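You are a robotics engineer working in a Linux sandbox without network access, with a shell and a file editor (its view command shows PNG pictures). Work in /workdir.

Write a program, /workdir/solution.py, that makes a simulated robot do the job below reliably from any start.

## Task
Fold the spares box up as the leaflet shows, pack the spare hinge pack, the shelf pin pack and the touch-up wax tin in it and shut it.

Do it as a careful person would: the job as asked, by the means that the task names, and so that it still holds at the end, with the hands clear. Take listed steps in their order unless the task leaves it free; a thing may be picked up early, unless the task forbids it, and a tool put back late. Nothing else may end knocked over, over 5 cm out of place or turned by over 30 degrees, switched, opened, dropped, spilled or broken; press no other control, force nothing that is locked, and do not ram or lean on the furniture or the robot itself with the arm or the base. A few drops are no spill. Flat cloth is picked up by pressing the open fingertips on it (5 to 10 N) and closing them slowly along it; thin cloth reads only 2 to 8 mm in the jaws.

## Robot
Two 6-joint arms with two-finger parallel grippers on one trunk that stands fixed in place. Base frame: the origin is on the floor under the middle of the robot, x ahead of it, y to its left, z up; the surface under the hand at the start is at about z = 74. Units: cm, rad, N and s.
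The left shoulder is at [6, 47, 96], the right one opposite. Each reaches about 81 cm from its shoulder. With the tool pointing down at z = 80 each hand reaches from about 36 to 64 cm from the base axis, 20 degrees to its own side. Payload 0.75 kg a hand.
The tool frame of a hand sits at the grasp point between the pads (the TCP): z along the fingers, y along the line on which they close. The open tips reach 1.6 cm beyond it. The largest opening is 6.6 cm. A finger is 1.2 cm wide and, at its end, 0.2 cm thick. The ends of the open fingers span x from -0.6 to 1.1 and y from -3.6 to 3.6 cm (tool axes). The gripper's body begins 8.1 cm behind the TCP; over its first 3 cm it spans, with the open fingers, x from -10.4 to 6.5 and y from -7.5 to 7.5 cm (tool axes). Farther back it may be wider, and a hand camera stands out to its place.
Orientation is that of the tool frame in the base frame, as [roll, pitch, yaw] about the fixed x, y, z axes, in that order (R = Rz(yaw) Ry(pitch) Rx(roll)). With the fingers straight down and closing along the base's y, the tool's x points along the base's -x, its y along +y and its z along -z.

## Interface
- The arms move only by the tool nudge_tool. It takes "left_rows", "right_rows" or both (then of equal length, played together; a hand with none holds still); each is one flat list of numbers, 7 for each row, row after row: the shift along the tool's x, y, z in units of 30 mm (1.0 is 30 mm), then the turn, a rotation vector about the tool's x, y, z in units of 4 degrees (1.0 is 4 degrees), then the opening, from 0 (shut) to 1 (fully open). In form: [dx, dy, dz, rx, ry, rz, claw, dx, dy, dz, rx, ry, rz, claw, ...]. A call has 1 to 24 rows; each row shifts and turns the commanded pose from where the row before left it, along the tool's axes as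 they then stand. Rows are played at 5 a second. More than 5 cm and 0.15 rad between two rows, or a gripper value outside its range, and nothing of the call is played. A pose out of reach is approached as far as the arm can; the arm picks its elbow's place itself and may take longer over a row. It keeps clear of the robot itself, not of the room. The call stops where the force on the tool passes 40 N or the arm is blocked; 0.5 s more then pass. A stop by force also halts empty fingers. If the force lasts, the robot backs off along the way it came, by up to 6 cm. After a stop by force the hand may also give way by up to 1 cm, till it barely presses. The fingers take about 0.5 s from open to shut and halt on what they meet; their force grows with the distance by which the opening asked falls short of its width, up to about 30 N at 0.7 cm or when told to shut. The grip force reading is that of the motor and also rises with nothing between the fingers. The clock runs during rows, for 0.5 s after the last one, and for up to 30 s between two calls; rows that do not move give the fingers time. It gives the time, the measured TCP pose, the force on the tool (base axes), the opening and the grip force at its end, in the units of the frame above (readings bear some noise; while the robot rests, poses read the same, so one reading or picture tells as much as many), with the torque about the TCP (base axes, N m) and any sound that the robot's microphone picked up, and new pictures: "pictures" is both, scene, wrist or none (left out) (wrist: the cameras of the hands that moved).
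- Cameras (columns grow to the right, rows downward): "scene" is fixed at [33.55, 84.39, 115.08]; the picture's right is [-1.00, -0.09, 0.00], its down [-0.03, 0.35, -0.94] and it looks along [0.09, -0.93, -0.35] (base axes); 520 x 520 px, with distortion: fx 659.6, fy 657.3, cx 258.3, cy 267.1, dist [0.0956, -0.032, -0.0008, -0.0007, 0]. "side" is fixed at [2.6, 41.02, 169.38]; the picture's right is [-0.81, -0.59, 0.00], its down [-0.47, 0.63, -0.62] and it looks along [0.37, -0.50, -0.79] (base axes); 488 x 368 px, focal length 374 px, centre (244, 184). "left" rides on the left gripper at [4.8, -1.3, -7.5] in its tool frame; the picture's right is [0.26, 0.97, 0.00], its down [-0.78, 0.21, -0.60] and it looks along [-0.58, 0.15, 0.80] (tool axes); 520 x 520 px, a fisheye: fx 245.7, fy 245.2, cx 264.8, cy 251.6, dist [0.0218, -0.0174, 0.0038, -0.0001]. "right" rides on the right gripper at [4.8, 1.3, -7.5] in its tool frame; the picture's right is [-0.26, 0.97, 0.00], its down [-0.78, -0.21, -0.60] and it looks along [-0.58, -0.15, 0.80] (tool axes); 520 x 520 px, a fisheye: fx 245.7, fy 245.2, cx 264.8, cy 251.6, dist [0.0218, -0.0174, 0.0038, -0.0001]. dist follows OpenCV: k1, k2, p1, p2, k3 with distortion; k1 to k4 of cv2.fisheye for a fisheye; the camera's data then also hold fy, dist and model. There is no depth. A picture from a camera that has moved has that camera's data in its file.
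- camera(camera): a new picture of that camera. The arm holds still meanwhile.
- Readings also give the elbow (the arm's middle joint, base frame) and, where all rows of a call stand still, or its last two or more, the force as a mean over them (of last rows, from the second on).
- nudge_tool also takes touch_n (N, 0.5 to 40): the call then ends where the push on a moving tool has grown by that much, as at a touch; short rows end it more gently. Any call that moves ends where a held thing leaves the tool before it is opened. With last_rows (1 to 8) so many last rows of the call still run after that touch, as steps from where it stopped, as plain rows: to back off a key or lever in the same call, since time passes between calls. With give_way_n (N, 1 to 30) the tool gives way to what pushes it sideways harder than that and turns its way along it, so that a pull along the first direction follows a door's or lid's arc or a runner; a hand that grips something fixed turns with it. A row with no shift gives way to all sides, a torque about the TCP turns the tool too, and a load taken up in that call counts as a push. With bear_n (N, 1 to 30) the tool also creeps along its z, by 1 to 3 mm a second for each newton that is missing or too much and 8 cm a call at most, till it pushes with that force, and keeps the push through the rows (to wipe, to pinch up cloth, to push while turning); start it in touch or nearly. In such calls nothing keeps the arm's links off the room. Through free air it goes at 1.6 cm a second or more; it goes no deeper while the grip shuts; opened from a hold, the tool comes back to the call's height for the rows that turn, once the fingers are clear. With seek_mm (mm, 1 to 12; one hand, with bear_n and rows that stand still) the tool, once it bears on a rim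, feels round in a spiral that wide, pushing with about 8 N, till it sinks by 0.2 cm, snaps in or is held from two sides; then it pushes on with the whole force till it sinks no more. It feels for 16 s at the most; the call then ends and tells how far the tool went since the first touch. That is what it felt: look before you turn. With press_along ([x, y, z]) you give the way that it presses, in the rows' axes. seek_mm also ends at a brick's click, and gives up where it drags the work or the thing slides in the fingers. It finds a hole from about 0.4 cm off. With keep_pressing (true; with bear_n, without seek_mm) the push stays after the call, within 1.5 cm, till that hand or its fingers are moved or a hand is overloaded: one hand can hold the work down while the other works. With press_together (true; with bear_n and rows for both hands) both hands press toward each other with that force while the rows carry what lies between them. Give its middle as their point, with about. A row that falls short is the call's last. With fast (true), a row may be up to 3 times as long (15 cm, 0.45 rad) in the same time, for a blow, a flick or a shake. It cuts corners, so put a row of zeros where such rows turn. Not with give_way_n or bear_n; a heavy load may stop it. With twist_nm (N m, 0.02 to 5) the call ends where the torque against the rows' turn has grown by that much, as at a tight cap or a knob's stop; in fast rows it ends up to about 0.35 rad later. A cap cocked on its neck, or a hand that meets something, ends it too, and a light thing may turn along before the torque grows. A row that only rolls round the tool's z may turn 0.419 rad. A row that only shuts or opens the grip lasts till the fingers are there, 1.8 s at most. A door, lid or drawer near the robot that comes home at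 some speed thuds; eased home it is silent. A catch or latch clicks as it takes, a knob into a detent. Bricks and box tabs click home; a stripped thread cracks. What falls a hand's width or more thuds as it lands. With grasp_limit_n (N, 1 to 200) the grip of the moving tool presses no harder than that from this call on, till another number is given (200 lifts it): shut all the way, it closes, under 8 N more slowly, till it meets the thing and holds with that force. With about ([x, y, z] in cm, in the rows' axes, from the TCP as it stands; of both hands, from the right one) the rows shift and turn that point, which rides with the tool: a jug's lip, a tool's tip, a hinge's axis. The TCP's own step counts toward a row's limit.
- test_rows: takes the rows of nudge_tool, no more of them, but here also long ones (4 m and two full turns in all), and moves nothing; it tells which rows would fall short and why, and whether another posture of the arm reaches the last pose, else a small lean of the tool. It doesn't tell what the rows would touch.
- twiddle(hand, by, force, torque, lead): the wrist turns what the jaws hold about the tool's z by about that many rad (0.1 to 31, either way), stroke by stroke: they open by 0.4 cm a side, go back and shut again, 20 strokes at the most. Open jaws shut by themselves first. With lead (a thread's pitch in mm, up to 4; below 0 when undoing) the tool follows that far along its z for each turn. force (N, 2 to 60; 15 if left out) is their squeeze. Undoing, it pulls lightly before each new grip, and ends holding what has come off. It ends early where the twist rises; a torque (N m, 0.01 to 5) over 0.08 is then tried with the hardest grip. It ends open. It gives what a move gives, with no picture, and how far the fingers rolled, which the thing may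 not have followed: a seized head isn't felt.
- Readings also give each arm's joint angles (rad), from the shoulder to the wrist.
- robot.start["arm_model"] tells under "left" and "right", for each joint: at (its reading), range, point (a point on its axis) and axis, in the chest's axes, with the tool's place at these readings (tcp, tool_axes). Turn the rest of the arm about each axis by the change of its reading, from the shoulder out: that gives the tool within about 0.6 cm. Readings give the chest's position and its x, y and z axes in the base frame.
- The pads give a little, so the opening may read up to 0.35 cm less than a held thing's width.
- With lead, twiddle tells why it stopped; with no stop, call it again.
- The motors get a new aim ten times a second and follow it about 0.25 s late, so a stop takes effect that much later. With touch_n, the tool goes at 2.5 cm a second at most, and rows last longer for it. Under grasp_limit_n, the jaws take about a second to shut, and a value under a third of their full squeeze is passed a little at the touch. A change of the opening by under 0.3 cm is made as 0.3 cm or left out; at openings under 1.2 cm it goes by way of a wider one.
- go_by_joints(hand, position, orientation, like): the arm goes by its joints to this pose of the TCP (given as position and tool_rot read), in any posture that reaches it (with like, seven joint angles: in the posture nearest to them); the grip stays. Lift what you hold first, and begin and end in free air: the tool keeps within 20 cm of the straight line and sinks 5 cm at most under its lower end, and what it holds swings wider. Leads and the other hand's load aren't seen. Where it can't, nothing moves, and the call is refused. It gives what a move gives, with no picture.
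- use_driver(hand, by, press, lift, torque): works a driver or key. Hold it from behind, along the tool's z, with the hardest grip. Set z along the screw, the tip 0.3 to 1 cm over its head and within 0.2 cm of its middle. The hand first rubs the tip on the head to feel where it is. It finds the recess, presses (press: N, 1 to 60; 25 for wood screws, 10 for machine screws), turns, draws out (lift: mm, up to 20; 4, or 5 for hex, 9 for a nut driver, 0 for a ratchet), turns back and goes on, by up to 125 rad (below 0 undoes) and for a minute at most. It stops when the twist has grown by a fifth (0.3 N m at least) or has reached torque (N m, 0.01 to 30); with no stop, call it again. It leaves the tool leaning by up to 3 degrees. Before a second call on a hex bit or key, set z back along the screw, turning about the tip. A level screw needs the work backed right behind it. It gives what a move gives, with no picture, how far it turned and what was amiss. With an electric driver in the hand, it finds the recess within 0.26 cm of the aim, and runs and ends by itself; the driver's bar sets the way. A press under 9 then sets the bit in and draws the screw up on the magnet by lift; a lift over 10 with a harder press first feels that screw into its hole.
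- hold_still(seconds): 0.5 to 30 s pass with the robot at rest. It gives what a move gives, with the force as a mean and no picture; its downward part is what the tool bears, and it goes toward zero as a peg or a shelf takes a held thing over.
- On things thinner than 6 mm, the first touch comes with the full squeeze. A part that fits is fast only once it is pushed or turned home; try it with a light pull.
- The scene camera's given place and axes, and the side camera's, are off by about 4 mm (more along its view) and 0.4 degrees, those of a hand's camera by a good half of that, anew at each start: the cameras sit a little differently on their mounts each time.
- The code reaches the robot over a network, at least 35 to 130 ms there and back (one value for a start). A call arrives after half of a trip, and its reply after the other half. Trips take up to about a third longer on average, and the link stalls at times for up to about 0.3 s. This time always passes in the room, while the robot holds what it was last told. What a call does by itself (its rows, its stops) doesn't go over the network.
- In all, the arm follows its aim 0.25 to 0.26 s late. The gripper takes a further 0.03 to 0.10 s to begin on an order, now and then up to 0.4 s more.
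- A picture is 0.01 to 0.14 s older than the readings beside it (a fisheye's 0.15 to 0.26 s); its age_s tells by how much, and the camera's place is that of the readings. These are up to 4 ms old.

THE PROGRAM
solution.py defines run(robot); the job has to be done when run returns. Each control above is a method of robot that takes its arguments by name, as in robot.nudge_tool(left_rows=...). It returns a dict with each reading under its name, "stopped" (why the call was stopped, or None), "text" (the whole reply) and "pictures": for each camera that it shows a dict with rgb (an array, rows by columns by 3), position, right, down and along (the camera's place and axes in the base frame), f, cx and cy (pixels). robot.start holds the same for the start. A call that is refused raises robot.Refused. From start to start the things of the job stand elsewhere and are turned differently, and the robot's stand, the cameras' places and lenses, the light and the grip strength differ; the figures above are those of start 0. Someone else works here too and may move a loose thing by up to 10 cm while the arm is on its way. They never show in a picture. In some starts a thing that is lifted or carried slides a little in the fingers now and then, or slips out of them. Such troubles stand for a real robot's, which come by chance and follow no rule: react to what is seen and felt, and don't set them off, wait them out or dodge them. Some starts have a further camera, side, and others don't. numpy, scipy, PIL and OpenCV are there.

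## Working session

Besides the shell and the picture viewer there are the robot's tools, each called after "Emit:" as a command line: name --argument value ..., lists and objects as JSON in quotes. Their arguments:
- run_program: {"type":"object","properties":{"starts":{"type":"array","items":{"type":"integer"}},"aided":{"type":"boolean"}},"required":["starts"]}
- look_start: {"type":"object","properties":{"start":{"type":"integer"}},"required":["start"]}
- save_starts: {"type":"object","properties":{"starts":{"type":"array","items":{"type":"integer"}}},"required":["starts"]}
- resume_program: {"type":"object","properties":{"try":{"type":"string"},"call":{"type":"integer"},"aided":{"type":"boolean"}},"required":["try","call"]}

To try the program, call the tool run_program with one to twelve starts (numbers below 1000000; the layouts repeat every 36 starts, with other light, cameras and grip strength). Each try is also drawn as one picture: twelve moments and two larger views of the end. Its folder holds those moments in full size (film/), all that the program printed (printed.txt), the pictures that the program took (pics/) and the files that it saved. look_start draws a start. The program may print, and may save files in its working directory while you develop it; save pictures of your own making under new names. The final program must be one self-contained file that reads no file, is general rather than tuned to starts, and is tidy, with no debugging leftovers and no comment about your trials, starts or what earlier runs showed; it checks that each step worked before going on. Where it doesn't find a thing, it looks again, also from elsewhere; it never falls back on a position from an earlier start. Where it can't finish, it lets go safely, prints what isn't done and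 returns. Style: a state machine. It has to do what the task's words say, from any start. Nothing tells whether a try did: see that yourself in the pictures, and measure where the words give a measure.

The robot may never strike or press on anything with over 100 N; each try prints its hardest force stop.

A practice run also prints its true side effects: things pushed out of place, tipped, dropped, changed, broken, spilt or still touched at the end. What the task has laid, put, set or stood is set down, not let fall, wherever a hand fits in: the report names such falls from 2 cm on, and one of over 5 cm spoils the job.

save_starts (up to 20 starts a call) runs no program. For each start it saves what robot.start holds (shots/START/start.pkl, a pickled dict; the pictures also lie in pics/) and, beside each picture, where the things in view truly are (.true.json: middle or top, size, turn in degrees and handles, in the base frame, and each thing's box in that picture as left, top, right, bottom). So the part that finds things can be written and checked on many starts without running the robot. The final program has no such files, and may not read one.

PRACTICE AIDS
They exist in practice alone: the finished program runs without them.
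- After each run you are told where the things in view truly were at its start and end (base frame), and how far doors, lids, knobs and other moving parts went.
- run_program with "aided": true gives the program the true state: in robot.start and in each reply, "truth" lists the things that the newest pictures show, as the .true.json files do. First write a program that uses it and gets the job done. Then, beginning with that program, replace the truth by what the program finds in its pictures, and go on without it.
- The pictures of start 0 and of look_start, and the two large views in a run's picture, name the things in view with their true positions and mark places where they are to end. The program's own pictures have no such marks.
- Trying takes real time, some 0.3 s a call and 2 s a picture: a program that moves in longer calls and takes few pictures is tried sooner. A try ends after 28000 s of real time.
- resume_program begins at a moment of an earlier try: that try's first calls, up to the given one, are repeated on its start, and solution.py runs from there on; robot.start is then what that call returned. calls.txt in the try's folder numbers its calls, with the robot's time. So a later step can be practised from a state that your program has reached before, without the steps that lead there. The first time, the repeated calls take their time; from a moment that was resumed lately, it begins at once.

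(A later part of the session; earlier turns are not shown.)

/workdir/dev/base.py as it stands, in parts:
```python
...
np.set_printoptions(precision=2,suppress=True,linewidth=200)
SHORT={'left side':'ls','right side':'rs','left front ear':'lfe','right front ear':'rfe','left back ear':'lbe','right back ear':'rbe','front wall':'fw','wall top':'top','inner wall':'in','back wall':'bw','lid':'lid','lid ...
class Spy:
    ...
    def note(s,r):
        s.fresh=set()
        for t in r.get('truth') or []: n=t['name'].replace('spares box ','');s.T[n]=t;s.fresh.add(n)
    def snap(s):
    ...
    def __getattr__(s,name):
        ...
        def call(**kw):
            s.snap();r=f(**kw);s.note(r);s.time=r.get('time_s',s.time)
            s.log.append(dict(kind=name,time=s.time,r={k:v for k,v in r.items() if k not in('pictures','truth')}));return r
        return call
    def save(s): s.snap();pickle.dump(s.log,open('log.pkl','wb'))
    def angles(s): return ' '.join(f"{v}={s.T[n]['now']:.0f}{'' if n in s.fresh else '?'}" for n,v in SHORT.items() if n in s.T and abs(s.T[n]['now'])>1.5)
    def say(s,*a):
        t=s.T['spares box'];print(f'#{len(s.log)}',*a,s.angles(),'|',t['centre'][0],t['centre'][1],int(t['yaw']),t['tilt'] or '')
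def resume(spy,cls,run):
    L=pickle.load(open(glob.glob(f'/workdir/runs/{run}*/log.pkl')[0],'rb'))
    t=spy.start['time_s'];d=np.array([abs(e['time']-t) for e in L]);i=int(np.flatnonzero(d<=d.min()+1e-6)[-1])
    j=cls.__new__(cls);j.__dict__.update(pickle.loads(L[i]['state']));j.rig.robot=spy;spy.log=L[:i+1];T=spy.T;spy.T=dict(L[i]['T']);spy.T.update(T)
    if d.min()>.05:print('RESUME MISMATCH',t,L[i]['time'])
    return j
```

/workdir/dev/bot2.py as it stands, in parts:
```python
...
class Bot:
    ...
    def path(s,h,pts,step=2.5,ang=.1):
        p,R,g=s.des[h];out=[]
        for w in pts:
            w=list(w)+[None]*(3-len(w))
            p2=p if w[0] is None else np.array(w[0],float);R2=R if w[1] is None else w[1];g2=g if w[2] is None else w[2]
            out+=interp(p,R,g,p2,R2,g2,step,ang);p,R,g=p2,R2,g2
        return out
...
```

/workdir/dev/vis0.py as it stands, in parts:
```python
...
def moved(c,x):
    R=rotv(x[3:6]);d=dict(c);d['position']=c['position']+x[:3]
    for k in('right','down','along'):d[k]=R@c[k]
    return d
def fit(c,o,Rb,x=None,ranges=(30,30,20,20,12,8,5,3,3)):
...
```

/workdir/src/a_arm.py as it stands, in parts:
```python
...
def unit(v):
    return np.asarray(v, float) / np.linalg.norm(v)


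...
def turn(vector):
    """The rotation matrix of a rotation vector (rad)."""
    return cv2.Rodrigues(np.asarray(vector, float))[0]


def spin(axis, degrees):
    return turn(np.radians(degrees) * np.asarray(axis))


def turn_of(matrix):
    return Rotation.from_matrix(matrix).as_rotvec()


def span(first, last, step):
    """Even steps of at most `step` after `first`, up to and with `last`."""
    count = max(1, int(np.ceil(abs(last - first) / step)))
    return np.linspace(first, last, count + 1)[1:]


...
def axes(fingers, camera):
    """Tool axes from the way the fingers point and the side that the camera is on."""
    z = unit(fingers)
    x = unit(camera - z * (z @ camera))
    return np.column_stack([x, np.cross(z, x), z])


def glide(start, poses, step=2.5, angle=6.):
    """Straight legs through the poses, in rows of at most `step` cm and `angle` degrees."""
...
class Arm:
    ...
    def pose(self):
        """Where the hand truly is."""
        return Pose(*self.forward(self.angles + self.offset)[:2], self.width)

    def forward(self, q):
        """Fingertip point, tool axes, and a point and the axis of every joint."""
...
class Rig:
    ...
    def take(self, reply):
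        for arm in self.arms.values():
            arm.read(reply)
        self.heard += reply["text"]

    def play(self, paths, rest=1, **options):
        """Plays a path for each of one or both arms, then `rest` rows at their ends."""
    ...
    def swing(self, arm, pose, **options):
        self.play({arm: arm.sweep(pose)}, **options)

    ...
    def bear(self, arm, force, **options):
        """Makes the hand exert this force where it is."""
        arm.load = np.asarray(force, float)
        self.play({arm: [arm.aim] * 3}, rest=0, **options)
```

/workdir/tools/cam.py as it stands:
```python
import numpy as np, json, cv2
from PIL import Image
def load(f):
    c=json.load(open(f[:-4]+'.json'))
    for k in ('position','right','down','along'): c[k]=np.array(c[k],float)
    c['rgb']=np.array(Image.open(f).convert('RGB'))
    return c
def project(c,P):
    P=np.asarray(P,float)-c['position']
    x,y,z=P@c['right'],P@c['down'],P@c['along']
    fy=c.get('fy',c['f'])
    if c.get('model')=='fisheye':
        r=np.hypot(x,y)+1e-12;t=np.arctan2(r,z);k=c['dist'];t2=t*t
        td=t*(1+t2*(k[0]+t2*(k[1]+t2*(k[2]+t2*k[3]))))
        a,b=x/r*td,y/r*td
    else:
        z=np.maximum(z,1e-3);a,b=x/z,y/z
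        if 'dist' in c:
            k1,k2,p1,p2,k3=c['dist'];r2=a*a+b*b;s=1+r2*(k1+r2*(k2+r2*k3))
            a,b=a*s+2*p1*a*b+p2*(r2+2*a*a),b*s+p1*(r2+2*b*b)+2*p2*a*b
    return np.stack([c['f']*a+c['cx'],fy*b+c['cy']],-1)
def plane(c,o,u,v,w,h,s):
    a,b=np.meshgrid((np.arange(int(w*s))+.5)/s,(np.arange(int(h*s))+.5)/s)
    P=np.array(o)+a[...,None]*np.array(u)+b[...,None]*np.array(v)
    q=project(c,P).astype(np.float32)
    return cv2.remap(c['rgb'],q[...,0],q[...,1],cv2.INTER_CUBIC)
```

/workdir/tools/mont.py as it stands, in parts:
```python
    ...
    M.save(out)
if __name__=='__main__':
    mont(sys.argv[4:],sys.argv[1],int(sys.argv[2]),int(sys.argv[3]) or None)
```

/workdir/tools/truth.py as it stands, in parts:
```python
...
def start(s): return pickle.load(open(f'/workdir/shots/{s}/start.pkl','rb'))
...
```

```bash
cd /workdir && cat > dev/job1.py <<'E'
from base import *
import vis0
CARD=.28
class Box:
    def __init__(s): s.origin=np.array([37,-4,74.]);s.yaw=0.;s.flip=1;s.angle={}
    @property
    def R(s): return spin(Z,s.yaw)*[1,s.flip,1]
    def at(s,u,v,z=0): return s.origin+s.R@[u,v,z]
    def way(s,u,v,z=0): return s.R@[u,v,z]
class Crease:
    "a hinge line on the table, seen end-on"
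    def __init__(s,box,uv,out,camera,length):
        s.origin=box.at(*uv);s.out=box.way(*out);s.camera=box.way(*camera);s.length=length
    def dir(s,a): return s.out*cos(a)+Z*sin(a)
    def at(s,x,z): return s.origin+s.out*x+Z*z
    def mid(s,p,roll,w): return Pose(p,axes(-s.dir(roll+90),s.camera),w)
    def inner(s,p,roll,w,ask=None): return s.mid(p+s.dir(roll)*w/2,roll,w if ask is None else ask)
    def outer(s,p,roll,w): return s.mid(p-s.dir(roll)*w/2,roll,w)
class Job:
    def __init__(s,robot):
        s.rig=Rig(robot);s.box=Box();s.front=s.rig.arms['right'];s.back=s.rig.arms['left']
    @property
    def spy(s): return s.rig.robot
    def truth(s):
        T=s.spy.T;b=s.box;c=np.array(T['spares box']['centre'][:2]);b.origin=np.r_[c,74];y=T['spares box']['yaw'];ys=[]
        for n,sg in(('front wall',-1),('back wall',1),('lid',1),('inner wall',-1),('lid flap',1)):
            if n in s.spy.fresh:
                d=sg*(np.array(T[n]['centre'][:2])-c)
                if d@[-sin(y),cos(y)]>6: ys.append((np.degrees(np.arctan2(-d[0],d[1])),d@d))
        b.yaw=np.average([a for a,w in ys]+[y],weights=[w for a,w in ys]+[100])
        for n in SHORT:
            if n in T:b.angle[n]=T[n]['now']
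    def look(s,arm,note=''):
        r=s.spy.camera(camera=arm.name);s.truth();s.spy.say(note);return r['pictures'][arm.name]
    def hand(s,u,v,z,camera,lean=0,w=OPEN):
        "fingers down, leaning away from the camera's side by lean"
        c=unit(s.box.way(*camera));return Pose(s.box.at(u,v,z),axes(-Z*cos(lean)-c*sin(lean),c),w)
    def joints(s,arm,pose):
        r=s.spy.go_by_joints(hand=arm.name,position=[float(x) for x in pose.p-TIP*pose.R[:,2]],orientation=[float(x) for x in Rotation.from_matrix(pose.R).as_euler('xyz')])
        s.rig.take(r);arm.command=pose;arm.aim=arm.pose._replace(w=pose.w)
    def park(s,arm):
        sg=np.sign(arm.shoulder[1]);s.rig.swing(arm,Pose(np.array([33,sg*26,92.]),axes(-Z,np.array([-.5,sg*.87,0])),OPEN))
    def calibrate(s):
        from bot2 import ori
        s.truth()
        for a in(s.front,s.back): s.joints(a,Pose(np.array([30,np.sign(a.shoulder[1])*40,98.]),axes(-Z,-X),OPEN))
        for a in(s.front,s.back):
            sg=np.sign(a.shoulder[1]);A=[];B=[];W=np.array([1,1,1,20,20,20])
            for p,R in (([34,sg*14,84],ori(-sg*60,10,0)),([42,sg*6,82],ori(-sg*70,30,sg*50)),([30,sg*6,82],ori(-sg*60,10,-sg*40)),([36,-sg*2,81],ori(-sg*90,35,0))):
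                s.rig.swing(a,Pose(np.array(p,float),R,OPEN),rest=4);cam=s.spy.camera(camera=a.name)['pictures'][a.name];x,n,m=vis0.fit(cam,s.box.at(0,0,.28),s.box.R)
                p=a.reported.p;e=np.r_[cam['position']+x[:3]+turn(x[3:])@(p-cam['position'])-p,x[3:]]
                t,_,P,H=a.forward(a.angles)
                if n>.6*m:A.append(np.r_[np.cross(H,t-P).T,H.T]*W[:,None]);B.append(e*W)
            A=np.vstack(A);B=np.hstack(B);a.offset=np.linalg.lstsq(A,B)[0];print(a.name,a.offset*1000,(B-A@a.offset).std(),len(B)//6)
            a.aim=a.pose._replace(w=OPEN);s.park(a)
    def pinch(s,arm,c,rest,top):
        rig=s.rig;edge=c.length*cos(rest)+CARD/2*sin(rest);w=min(OPEN,edge+1.3)
        rig.go(arm,c.outer(c.at(edge+.8,arm.aim.p[2]-74),-6,w),c.outer(c.at(edge+.8,1),-6,w),step=1.5,rest=0)
        rig.play({arm:glide(arm.aim,[c.outer(c.at(edge+.8,.05),-6,w)],.4)+glide(c.outer(c.at(edge+.8,.05),-6,w),[c.outer(c.at(edge-.2,0),-6,w)],.2)})
        pivot=c.at(edge-.2-w,.15);arm.load=-20*Z
        rig.play({arm:[c.inner(pivot,-3,w)]*4+[c.inner(pivot,a,w-.3*min(k,2),w-.35*k) for k,a in((1,-2.2),(1,-2.2),(2,-1.4),(2,-1.4),(3,-.6),(3,.5),(4,2))]},rest=0,grasp_limit_n=11)
        w=arm.width;pivot=arm.aim.p-c.dir(2)*w/2;print('pinch',w,arm.squeeze,end=' ')
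        rig.play({arm:[c.inner(pivot,a,w,0) for a in span(2,top,4)]},rest=0);print(arm.width,arm.squeeze,s.spy.angles())
        rig.play({arm:[c.inner(pivot,a,w,0) for a in span(top,max(top-33,8),6)]},rest=0)
        arm.load=0*Z;rig.play({arm:[arm.aim]*2+[arm.aim._replace(w=min(OPEN,w+.7))]*2+[arm.aim._replace(p=arm.aim.p+Z*k*.5,w=OPEN) for k in(1,2,3)]},rest=0)
        rig.go(arm,c.mid(c.at(1.5,8),0,OPEN),step=1.5,rest=3)
    def overfold(s,arm,c,rest,top):
        rig=s.rig;edge=c.length*cos(rest)+CARD/2*sin(rest);w=min(OPEN,edge+1.6)
        rig.go(arm,c.inner(c.at(-.8,7),0,w),c.inner(c.at(-.8,1),0,w),step=1.5,rest=0)
        rig.go(arm,c.inner(c.at(-.8,.2),0,w),step=.4,rest=0);arm.load=-12*Z
        rig.play({arm:[arm.aim]*3+[c.inner(c.at(-.2-.6*x/w,.2),0,x) for x in span(w,0,.35)]},rest=2,grasp_limit_n=30);print('shut',arm.width,arm.squeeze,s.spy.angles())
        hinge=arm.aim.p
        rig.play({arm:[c.mid(hinge,a,0) for a in span(0,top-90,4)]},rest=2);print('over',arm.width,arm.squeeze,s.spy.angles())
        rig.play({arm:[c.mid(hinge,a,0) for a in span(top-90,0,6)]},rest=0)
        arm.load=0*Z;rig.play({arm:[arm.aim]*2+[arm.aim._replace(p=hinge+Z*.4,w=x) for x in(.5,1.5,2.5,2.5)]},rest=0)
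        rig.go(arm,c.mid(c.at(0,8),0,4),step=1.5,rest=3)
    def flange(s,arm,name,args,top=127):
        c=Crease(s.box,*args);s.rig.swing(arm,c.mid(c.at(1.5,8),0,OPEN),rest=3)
        for k in range(8):
            s.look(arm);c=Crease(s.box,*args);a=s.box.angle[name]
            if a>48:break
            s.pinch(arm,c,a,35 if a<3 else 55)
        s.overfold(arm,c,a,top);s.look(arm)
    def drag(s,arm,x,y,yaw=0,v=-2):
        rig=s.rig;cam=(0,-1 if arm is s.front else 1)
        rig.swing(arm,s.hand(0,v,8,cam),rest=2);s.look(arm)
        rig.go(arm,s.hand(0,v,1,cam),rest=0);rig.go(arm,s.hand(0,v,.2,cam),step=.4,rest=0);rig.bear(arm,-15*Z)
        s.box.origin=np.array([x,y,74.]);s.box.yaw=yaw
        rig.go(arm,s.hand(0,v,.2,cam),step=.6,angle=2);rig.bear(arm,0*Z);rig.go(arm,s.hand(0,v,8,cam),step=1,rest=2);s.look(arm,'dragged')
E
cat > solution.py <<'E'
import sys; sys.path.insert(0,'/workdir/dev')
from job1 import *
def run(robot):
    spy=Spy(robot);j=spy.job=resume(spy,Job,'000') if robot.start['time_s']>0 else Job(spy)
    try: job(j)
    finally: spy.save()
def job(j):
    j.calibrate()
    j.flange(j.front,'right side',((9.65,-4),(1,0),(0,-1),5.33))
    j.drag(j.front,39,-4)
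    j.flange(j.front,'left side',((-9.65,-2),(-1,0),(0,-1),5.33))
    j.drag(j.front,37,-4)
E
```

```text
(no output)
```

Emit:
run_program --starts '[32]' --aided true

```text
start 32: the program ran to its end; ended at 255 s after 153 calls; force stops 0; side effects: none; picture: runs/021_start32/film.png
truly, at the start (base frame, cm): spares box middle [34.8, -5.7, 74.1], turned -2.0 degrees; spare hinge pack middle [48.5, -26.9, 75.2], turned 116.0 degrees; spares box inside top [34.8, -5.6, 74.3], turned -2.0 degrees; shelf pin pack middle [37.5, -36.5, 75.1], turned -5.0 degrees; touch-up wax tin middle [33.1, 34.0, 75.2], turned -14.0 degrees; spares box inner wall middle [34.1, -23.0, 74.1], turned to -0.0 degrees (shut 90.0, open 0.0); spares box wall top middle [34.2, -20.0, 74.1], turned to -0.0 degrees (shut 90.0, open 0.0); spares box front wall middle [34.3, -17.1, 74.1], turned to -0.0 degrees (shut 90.0, open 0.0); spares box right front ear middle [46.6, -17.5, 74.1], turned to -0.0 degrees (shut 90.0, open 0.0); spares box back wall middle [35.3, 5.6, 74.1], turned to -0.0 degrees (shut 90.0, open 0.0); spares box lid middle [35.7, 16.4, 74.1], turned to 0.0 degrees (shut 90.0, open 0.0); spares box left back ear middle [23.0, 6.0, 74.1], turned to 0.0 degrees (shut 90.0, open 0.0); spares box right back ear middle [47.6, 5.0, 74.1], turned to 0.0 degrees (shut 90.0, open 0.0); spares box left lid wing middle [24.5, 17.2, 74.1], turned to 0.0 degrees (shut 90.0, open 0.0); spares box left front ear middle [22.0, -16.5, 74.1], turned to -0.0 degrees (shut 90.0, open 0.0); spares box right lid wing middle [47.0, 16.2, 74.1], turned to 0.0 degrees (shut 90.0, open 0.0)
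truly, at the end (base frame, cm): spares box middle [38.0, -3.0, 74.1], turned -2.0 degrees; spare hinge pack middle [48.8, -27.2, 75.2], turned 115.0 degrees; spares box inside top [38.0, -2.9, 74.3], turned -2.0 degrees; shelf pin pack middle [37.5, -36.5, 75.1], turned -5.0 degrees; touch-up wax tin middle [33.2, 34.3, 75.2], turned -11.0 degrees; spares box lid flap middle [39.0, 29.4, 74.2], turned to 0.1 degrees (shut 90.0, open 0.0); spares box left lid wing middle [27.4, 19.8, 74.2], turned to 0.9 degrees (shut 90.0, open 0.0); spares box lid middle [38.7, 19.1, 74.1], turned to -0.0 degrees (shut 90.0, open 0.0); spares box right lid wing middle [49.9, 19.1, 74.2], turned to 0.3 degrees (shut 90.0, open 0.0); spares box back wall middle [38.4, 8.3, 74.1], turned to 0.0 degrees (shut 90.0, open 0.0); spares box left back ear middle [26.1, 8.6, 74.2], turned to 0.2 degrees (shut 90.0, open 0.0); spares box left side middle [25.7, -2.7, 74.2], turned to 0.9 degrees (shut 90.0, open 0.0); spares box right back ear middle [48.9, 7.9, 76.6], turned to -0.8 degrees (shut 90.0, open 0.0); spares box left front ear middle [25.4, -13.9, 74.2], turned to 0.1 degrees (shut 90.0, open 0.0); spares box right side middle [48.5, -3.3, 76.7], turned to 71.0 degrees (shut 90.0, open 0.0); spares box front wall middle [37.7, -14.4, 74.2], turned to 0.2 degrees (shut 90.0, open 0.0)
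truly, parts that move: spares box inner wall turns from 90 (shut) to 0 (open) degrees: -0 at the start, -0 to -0 on the way, 0 at the end; spares box wall top turns from 90 (shut) to 0 (open) degrees: -0 at the start, -0 to 0.1 on the way, 0.1 at the end; spares box front wall turns from 90 (shut) to 0 (open) degrees: -0 at the start, -0 to 0.5 on the way, 0.2 at the end; spares box right front ear turns from 90 (shut) to 0 (open) degrees: -0 at the start, -0.4 to -0 on the way, -0.3 at the end; spares box back wall turns from 90 (shut) to 0 (open) degrees: -0 at the start, -0 to 0.6 on the way, 0 at the end; spares box lid turns from 90 (shut) to 0 (open) degrees: 0 at the start, 0 to 0.1 on the way, -0 at the end; spares box left back ear turns from 90 (shut) to 0 (open) degrees: 0 at the start, 0 to 0.2 on the way, 0.2 at the end; spares box right back ear turns from 90 (shut) to 0 (open) degrees: 0 at the start, -0.8 to 0 on the way, -0.8 at the end
right [  1.34  -6.83  18.36  32.59 -49.86  62.83] 0.06181404111408888 4
left [-10.35 -15.24  20.7    5.55 -34.93 -31.88] 0.05833401585351559 4
#22   | 34.8 -5.7 -2 
pinch 6.31 9.4 1.65 0.1 rs=5
#30  rs=5 | 34.3 -5.3 -4 
pinch 5.87 10.1 4.95 9.7 rs=59
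#38  rs=24 | 33.5 -5.1 -5 
pinch 4.99 5.2 4.09 9.3 rs=87
#46  rs=43 | 33.0 -4.8 -6 
pinch 3.89 1.0 0.31 10.0 ls=3 rs=134
#54  rs=72 | 32.5 -4.7 -7 
shut 0.2 25.1 rs=89
over 0.22 24.8 rs=121
#62  rs=72 | 32.3 -4.5 -7 
#64  rs=72 | 32.3 -4.5 -7 
#71 dragged rs=71 | 38.0 -3.0 -2 
#73  rs=71 | 38.0 -3.0 -2 
pinch 6.6 0.1 1.39 0.0 rs=71
#81  rs=71 | 38.0 -3.0 -2 
pinch 6.53 0.1 0.11 0.0 rs=71
#89  rs=71? | 38.0 -3.0 -2 
pinch 6.49 0.1 0.88 0.0 rs=71?
#97  rs=71? | 38.0 -3.0 -2 
pinch 6.56 0.0 2.02 0.0 rs=71?
#105  rs=71? | 38.0 -3.0 -2 
pinch 6.49 0.0 1.94 0.2 rs=71?
#113  rs=71? | 38.0 -3.0 -2 
pinch 6.47 0.0 1.43 0.1 rs=71?
#121  rs=71 | 38.0 -3.0 -2 
pinch 6.45 0.1 1.85 0.0 rs=71?
#129  rs=71 | 38.0 -3.0 -2 
pinch 6.45 0.0 1.98 0.1 rs=71?
shut 6.4 0.0 rs=71
over 0.0 18.6 rs=71
#144  rs=71 | 38.0 -3.0 -2 
#146  rs=71 | 38.0 -3.0 -2 
#153 dragged rs=71 | 38.0 -3.0 -2
```

```bash
cd /workdir && cat > tools/lg.py <<'E'
import sys;sys.path[:0]=['/workdir/dev']
from job1 import *
def lg(run,h,i0=0,i1=999):
    L=pickle.load(open(glob.glob(f'/workdir/runs/{run}*/log.pkl')[0],'rb'))
    for i,e in enumerate(L):
        if not i0<=i+1<=i1 or e['kind']=='camera':continue
        s=pickle.loads(e['state']);a=s['rig'].arms[h];r=e['r'];t=e['T']['spares box'];o=np.r_[t['centre'][:2],74];Rb=spin(Z,t['yaw'])
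        p=a.pose
        print(i+1,r['time_s'],'aim',Rb.T@(a.aim.p-o),'err',Rb.T@(p.p-a.aim.p),np.round(np.degrees(np.linalg.norm(turn_of(p.R@a.aim.R.T))),1),p.w,a.squeeze,r[h+'_force'],' '.join(f"{v}={e['T'][n]['now']:.0f}" for n,v in SHORT.items() if n in e['T'] and abs(e['T'][n]['now'])>1.5),r['text'].split('time_s')[0][:200].replace('\n',' '))
if __name__=='__main__': lg(sys.argv[1],sys.argv[2],int(sys.argv[3]),int(sys.argv[4]))
E
python3 tools/lg.py 021 right 47 80
```

```text
47 93.3 aim [11.82 -3.95  1.28] err [-0.03 -0.01 -0.2 ] 0.3 5.39 0.0 [1.7, 1.5, 3.5] rs=43 
48 95.8 aim [10.82 -3.95  0.28] err [ 0.26 -0.06 -0.11] 0.3 5.41 0.5 [15.1, 12.2, -3.3] rs=43 
49 98.6 aim [10.51 -3.95  0.23] err [-0.13 -0.1   0.05] 0.5 3.89 1.0 [7.7, 7.6, 8.8] rs=59 
50 102.5 aim [ 9.86 -3.87  1.76] err [-0.49 -0.14 -0.54] 2.2 0.31 10.0 [-2.6, -3.4, 26.3] ls=3 rs=134 
51 104.3 aim [10.16 -3.88  0.89] err [-0.55 -0.08 -0.51] 1.3 0.26 10.0 [-10.8, -9.6, 15.8] rs=110 
52 106.3 aim [10.94 -3.81  2.39] err [ 0.26  0.34 -0.07] 0.2 6.6 0.0 [6.4, 7.9, -7.8] rs=72 
53 108.2 aim [11.74 -3.79  8.  ] err [ 0.19 -0.04 -0.04] 0.3 6.6 0.0 [-10.0, -10.8, 0.7] rs=72 
55 110.1 aim [10.58 -3.92  1.  ] err [-0.09 -0.08  0.  ] 0.4 3.41 0.2 [2.1, 2.0, 3.4] rs=72 
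56 111.1 aim [10.58 -3.92  0.2 ] err [-0.1   0.01  0.07] 0.3 3.41 0.9 [-9.0, -10.9, 9.5] rs=72 
57 114.7 aim [ 9.5  -4.13  0.2 ] err [ 0.3   0.05 -0.02] 0.2 0.2 25.1 [8.4, 8.0, 1.0] rs=89 
58 117.7 aim [ 9.5  -4.13  0.2 ] err [-0.06 -0.11  0.  ] 0.6 0.22 24.8 [-0.7, -0.2, 18.4] rs=121 
59 119.7 aim [ 9.49 -4.03  0.2 ] err [0.2  0.01 0.11] 0.4 0.2 24.9 [-7.2, -8.3, 12.9] rs=90 
60 121.5 aim [ 9.7 -4.1  0.6] err [ 0.18  0.14 -0.06] 0.2 2.53 0.0 [3.9, 3.4, -7.3] rs=72 
61 123.7 aim [ 9.9 -4.1  8. ] err [-0.08  0.13 -0.19] 0.3 4.03 0.1 [2.0, 1.1, -6.5] rs=72 
63 125.5 aim [-0.01 -2.    8.  ] err [-0.22  0.17 -0.36] 0.6 6.6 0.2 [7.5, 12.3, -4.4] rs=72 
65 126.8 aim [-0.01 -2.    1.  ] err [-0.19  0.02  0.06] 0.2 6.6 0.0 [1.8, 2.0, 3.7] rs=72 
66 127.8 aim [-0.01 -2.    0.2 ] err [-0.19  0.02  0.09] 0.2 6.6 0.0 [-1.9, -2.6, 8.2] rs=72 
67 128.9 aim [-0.01 -2.    0.2 ] err [-0.2  -0.01  0.04] 0.2 6.6 0.2 [0.4, -0.6, 19.9] rs=72 
68 132.1 aim [ 1.8  -2.94  0.2 ] err [-1.69  1.04  0.08] 0.8 6.45 0.1 [-12.9, -8.6, 18.5] rs=71 
69 133.3 aim [ 1.1  -2.96  0.2 ] err [-0.7   0.72 -0.  ] 1.0 6.58 0.1 [-9.6, -8.9, 6.5] rs=71 
70 135.9 aim [ 1.1  -2.96  8.  ] err [ 0.13  0.   -0.16] 0.4 6.6 0.1 [1.5, 2.1, -7.4] rs=71 
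72 138.4 aim [-11.14  -2.05   8.  ] err [-0.12  0.17 -0.33] 0.3 6.6 0.0 [5.4, 13.3, -3.7] rs=71 
74 140.4 aim [-12.49  -2.05   1.34] err [-0.18  0.16  0.11] 0.5 6.6 0.0 [0.0, 2.0, 4.0] rs=71 
75 141.2 aim [-11.49  -2.05   0.34] err [-1.16  0.2   1.11] 0.4 6.6 0.1 [0.1, 1.4, 4.0] rs=71 
76 142.0 aim [-11.17  -2.04   0.25] err [-1.48  0.2   1.2 ] 8.2 6.6 0.1 [0.9, 1.2, 3.4] rs=71 
77 144.7 aim [-10.58  -2.04   2.03] err [-1.57  0.11  0.99] 9.1 1.39 0.0 [-2.7, -3.4, 1.9] rs=71 
78 146.2 aim [-11.14  -2.04   0.6 ] err [-1.92 -0.17  0.85] 8.0 0.0 15.1 [5.7, 12.5, -6.7] rs=71 
79 148.2 aim [-11.14  -2.04   2.1 ] err [-1.94  0.2   1.83] 8.7 6.58 0.1 [0.6, 0.8, -7.3] rs=71 
80 150.2 aim [-11.14  -2.04   8.  ] err [-2.73  0.4   1.89] 8.9 6.58 0.1 [4.0, 11.4, -5.5] rs=71 
```

```bash
cd /workdir; ls; wc -l src/*.py dev/*.py tools/*.py; cat solution.py
```

```text
dev
pics
runs
shots
solution.py
src
start0
tools
v
  262 src/a_arm.py
   33 dev/base.py
   60 dev/bot.py
  119 dev/bot2.py
   89 dev/job1.py
   32 dev/kin.py
   31 dev/prim.py
   46 dev/vis0.py
   26 tools/cam.py
   14 tools/ident.py
   19 tools/lay.py
   10 tools/lg.py
   16 tools/mont.py
   27 tools/t1.py
   10 tools/t2.py
   20 tools/t3.py
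   25 tools/t4.py
   21 tools/t5.py
   13 tools/truth.py
  873 total
import sys; sys.path.insert(0,'/workdir/dev')
from job1 import *
def run(robot):
    spy=Spy(robot);j=spy.job=resume(spy,Job,'000') if robot.start['time_s']>0 else Job(spy)
    try: job(j)
    finally: spy.save()
def job(j):
    j.calibrate()
    j.flange(j.front,'right side',((9.65,-4),(1,0),(0,-1),5.33))
    j.drag(j.front,39,-4)
    j.flange(j.front,'left side',((-9.65,-2),(-1,0),(0,-1),5.33))
    j.drag(j.front,37,-4)
```

```bash
cd /workdir; cat src/a_arm.py
```

```text
from collections import namedtuple

import cv2
import numpy as np
from scipy.ndimage import map_coordinates
from scipy.spatial.transform import Rotation

X, Y, Z = np.eye(3)


class Fault(Exception):
    """A step has not gone as planned."""


def unit(v):
    return np.asarray(v, float) / np.linalg.norm(v)


def cos(degrees):
    return np.cos(np.radians(degrees))


def sin(degrees):
    return np.sin(np.radians(degrees))


def turn(vector):
    """The rotation matrix of a rotation vector (rad)."""
    return cv2.Rodrigues(np.asarray(vector, float))[0]


def spin(axis, degrees):
    return turn(np.radians(degrees) * np.asarray(axis))


def turn_of(matrix):
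    return Rotation.from_matrix(matrix).as_rotvec()


def span(first, last, step):
    """Even steps of at most `step` after `first`, up to and with `last`."""
    count = max(1, int(np.ceil(abs(last - first) / step)))
    return np.linspace(first, last, count + 1)[1:]


# ---------------------------------------------------------------------------------- arms

TIP = 1.6           # from the TCP to the fingertips
OPEN = 6.6          # widest opening
JOINTS = [0, 1, 3, 4, 5, 6]
SOFTNESS = np.array([.003, .002, .003, .008, .008, .01])    # rad per N m
STICTION = np.array([.002, .014, .008, .003, .003, .005])   # rad by which a joint trails

# p: the point between the fingertips, R: the tool's axes, w: the opening
Pose = namedtuple("Pose", "p R w")


def axes(fingers, camera):
    """Tool axes from the way the fingers point and the side that the camera is on."""
    z = unit(fingers)
    x = unit(camera - z * (z @ camera))
    return np.column_stack([x, np.cross(z, x), z])


def glide(start, poses, step=2.5, angle=6.):
    """Straight legs through the poses, in rows of at most `step` cm and `angle` degrees."""
    rows = []
    for end in poses:
        twist = turn_of(start.R.T @ end.R)
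        length = max(np.linalg.norm(end.p - start.p) / step,
                     np.degrees(np.linalg.norm(twist)) / angle)
        for t in span(0, 1, 1 / max(length, 1)):
            rows.append(Pose(start.p + t * (end.p - start.p), start.R @ turn(t * twist),
                             start.w + t * (end.w - start.w)))
        start = end
    return rows


class Arm:
    """Kinematics of one arm, and the commands that make up for its sag and friction."""

    def __init__(self, name, reading):
        model = reading["arm_model"][name]
        points = np.array(model["point"])[JOINTS] + reading["chest position"]
        hinges = np.array(model["axis"])[JOINTS]
        up = np.sign(hinges[0, 2])
        self.name = name
        self.signs = np.array([up, 1, 1, up, 1, up])
        self.limits = np.array(model["range"])[JOINTS]
        self.shoulder = points[1]
        tcp = np.array(model["tcp"]) + reading["chest position"]
        self.upper = np.linalg.norm(points[2] - points[1])
        self.fore = np.linalg.norm(points[4] - points[2])
        self.hand = np.linalg.norm(tcp - points[4]) + TIP
        rise = points[2] - points[1]
        self.crank = np.arctan2(rise @ np.cross(hinges[1], Z), rise[2]) - model["at"][1]
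        self.offset = np.zeros(6)       # true joint angles less those that are read
        self.heading = np.zeros(6)      # the way each joint last moved
        self.load = np.zeros(3)         # the force that the hand is to exert
        self.borne = np.zeros(3)        # the force that it has been exerting
        self.read(reading)
        self.command = self.reported
        self.aim = self.pose

    def read(self, reading):
        self.angles = np.array(reading[self.name + "_joint angles"])[JOINTS] * self.signs
        self.width = reading[self.name + "_grip_width"]
        self.squeeze = reading[self.name + "_grip_force"]
        R = Rotation.from_euler("xyz", reading[self.name + "_tool_rot"]).as_matrix()
        self.reported = Pose(reading[self.name + "_position"] + TIP * R[:, 2], R, self.width)

    @property
    def pose(self):
        """Where the hand truly is."""
        return Pose(*self.forward(self.angles + self.offset)[:2], self.width)

    def forward(self, q):
        """Fingertip point, tool axes, and a point and the axis of every joint."""
        frames = [np.eye(3)]
        for axis, angle in zip((Z, Y, Y, Z, Y, Z), q):
            frames.append(frames[-1] @ turn(axis * angle))
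        elbow = self.shoulder + frames[2] @ turn(Y * self.crank)[:, 2] * self.upper
        wrist = elbow + frames[3][:, 2] * self.fore
        points = np.array([self.shoulder, self.shoulder, elbow, wrist, wrist, wrist])
        hinges = np.array([f[:, k] for f, k in zip(frames, (2, 1, 1, 2, 1, 2))])
        return wrist + frames[6][:, 2] * self.hand, frames[6], points, hinges

    def inverse(self, pose):
        """Joint angles for a pose, elbow up, or None where it is out of reach."""
        x, y, z = pose.p - self.hand * pose.R[:, 2] - self.shoulder
        reach = np.sqrt(x * x + y * y + z * z)
        if not 20 < reach < self.upper + self.fore - .3:
            return None
        slant = np.arctan2(np.hypot(x, y), z)
        excess = (self.upper ** 2 - self.fore ** 2) / reach
        upper = slant - np.arccos((reach + excess) / (2 * self.upper)) - self.crank
        fore = slant + np.arccos((reach - excess) / (2 * self.fore))
        waist = np.arctan2(y, x)
        R = (turn(Z * waist) @ turn(Y * fore)).T @ pose.R
        q = np.array([waist, upper, fore - upper, np.arctan2(R[1, 2], R[0, 2]),
                      np.arccos(np.clip(R[2, 2], -1, 1)), np.arctan2(R[2, 1], -R[2, 0])])
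        read = (q - self.offset) * self.signs
        inside = (read > self.limits[:, 0] + .02) & (read < self.limits[:, 1] - .02)
        return q if inside.all() else None

    def solve(self, pose):
        q = self.inverse(pose)
        if q is None:
            raise Fault(f"the {self.name} hand can't reach {np.round(pose.p, 1)}")
        return q

    def sag(self, q, force):
        """How far the joints give under the arm's weight and a force that the hand exerts."""
        tip, R, points, hinges = self.forward(q)
        elbow, wrist = points[2], points[3]
        weights = ((1, .8, self.shoulder + .7 * (elbow - self.shoulder)),
                   (2, .32, elbow + (wrist - elbow) / 3),
                   (3, .41, wrist + (elbow - wrist) / 6),
                   (4, .12, wrist + 5 * R[:, 2]),
                   (5, .7, tip - 14.1 * R[:, 2] - R[:, 0]))
        moment = np.cross(tip - points, -force)
        for last, mass, centre in weights:
            moment[:last + 1] += np.cross(centre - points[:last + 1], -9.81 * mass * Z)
        return SOFTNESS * (moment * hinges).sum(1) / 100

    def commands(self, path):
        """For each pose of the path, the command that brings the hand there."""
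        angles = [self.solve(pose) for pose in path]
        before = self.inverse(self.aim)
        result = []
        for k, (pose, q) in enumerate(zip(path, angles)):
            if before is not None:
                self.heading = np.clip(self.heading + (q - before) / .002, -1, 1)
            before = q
            force = self.borne + (self.load - self.borne) * min(1, (k + 1) / 3)
            asked = q - self.offset - self.sag(q, force) + STICTION * self.heading
            result.append(Pose(*self.forward(asked)[:2], pose.w))
        self.borne = self.load
        return result

    def rows(self, commands):
        """The commands as the flat list that nudge_tool takes."""
        numbers, last = [], self.command
        for pose in commands:
            shift = (pose.p - TIP * pose.R[:, 2]) - (last.p - TIP * last.R[:, 2])
            numbers += [*(last.R.T @ shift / 3), *(np.degrees(turn_of(last.R.T @ pose.R)) / 4),
                        np.clip(pose.w / OPEN, 0, 1)]
            last = pose
        return [float(n) for n in numbers]

    def sweep(self, pose):
        """A path to the pose on which the joints turn evenly; it never sinks under its ends."""
        first, last = self.inverse(self.aim), self.solve(pose)
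        if first is None:
            first = self.angles + self.offset
        path = []
        for t in span(0, 1, 1 / max(1, np.abs(last - first).max() / .02)):
            R = self.forward(first + t * (last - first))[1]
            p = self.aim.p + t * (pose.p - self.aim.p)
            step = Pose(p, R, self.aim.w + t * (pose.w - self.aim.w))
            if self.inverse(step) is None:
                step = step._replace(p=self.forward(first + t * (last - first))[0])
            path.append(step)
        thinned = [self.aim]
        for pose, following in zip(path, path[1:]):
            if (np.linalg.norm(following.p - thinned[-1].p) > 2.8
                    or np.linalg.norm(turn_of(thinned[-1].R.T @ following.R)) > .115):
                thinned.append(pose)
        return thinned[1:] + path[-1:]


class Rig:
    """Plays paths on the robot and keeps the arms' readings."""

    def __init__(self, robot):
        self.robot = robot
        self.arms = {name: Arm(name, robot.start) for name in ("left", "right")}
        self.heard = ""

    def take(self, reply):
        for arm in self.arms.values():
            arm.read(reply)
        self.heard += reply["text"]

    def play(self, paths, rest=1, **options):
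        """Plays a path for each of one or both arms, then `rest` rows at their ends."""
        length = max(map(len, paths.values())) + rest
        paths = {arm: path + path[-1:] * (length - len(path)) for arm, path in paths.items()}
        for path_arm, path in paths.items():
            for pose in path:
                path_arm.solve(pose)
        commands = {arm: arm.commands(path) for arm, path in paths.items()}
        for first in range(0, length, 24):
            last = min(first + 24, length) - 1
            rows = {arm.name + "_rows": arm.rows(commands[arm][first:last + 1]) for arm in paths}
            reply = self.robot.nudge_tool(**rows, **options)
            for arm in paths:
                arm.command, arm.aim = commands[arm][last], paths[arm][last]
            self.take(reply)
            if reply["stopped"]:
                for arm in paths:
                    arm.command = arm.reported._replace(w=arm.aim.w)
                    arm.aim = arm.pose._replace(w=arm.aim.w)
                    arm.load = arm.borne = np.zeros(3)
                raise Fault(reply["stopped"])

    def go(self, arm, *poses, step=2.5, angle=6., **options):
        self.play({arm: glide(arm.aim, poses, step, angle)}, **options)

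    def swing(self, arm, pose, **options):
        self.play({arm: arm.sweep(pose)}, **options)

    def shift(self, arm, by, **options):
        self.go(arm, arm.aim._replace(p=arm.aim.p + by), **options)

    def grip(self, arm, width, rest=1, **options):
        self.play({arm: [arm.aim._replace(w=width)]}, rest=rest, **options)

    def bear(self, arm, force, **options):
        """Makes the hand exert this force where it is."""
        arm.load = np.asarray(force, float)
        self.play({arm: [arm.aim] * 3}, rest=0, **options)
```

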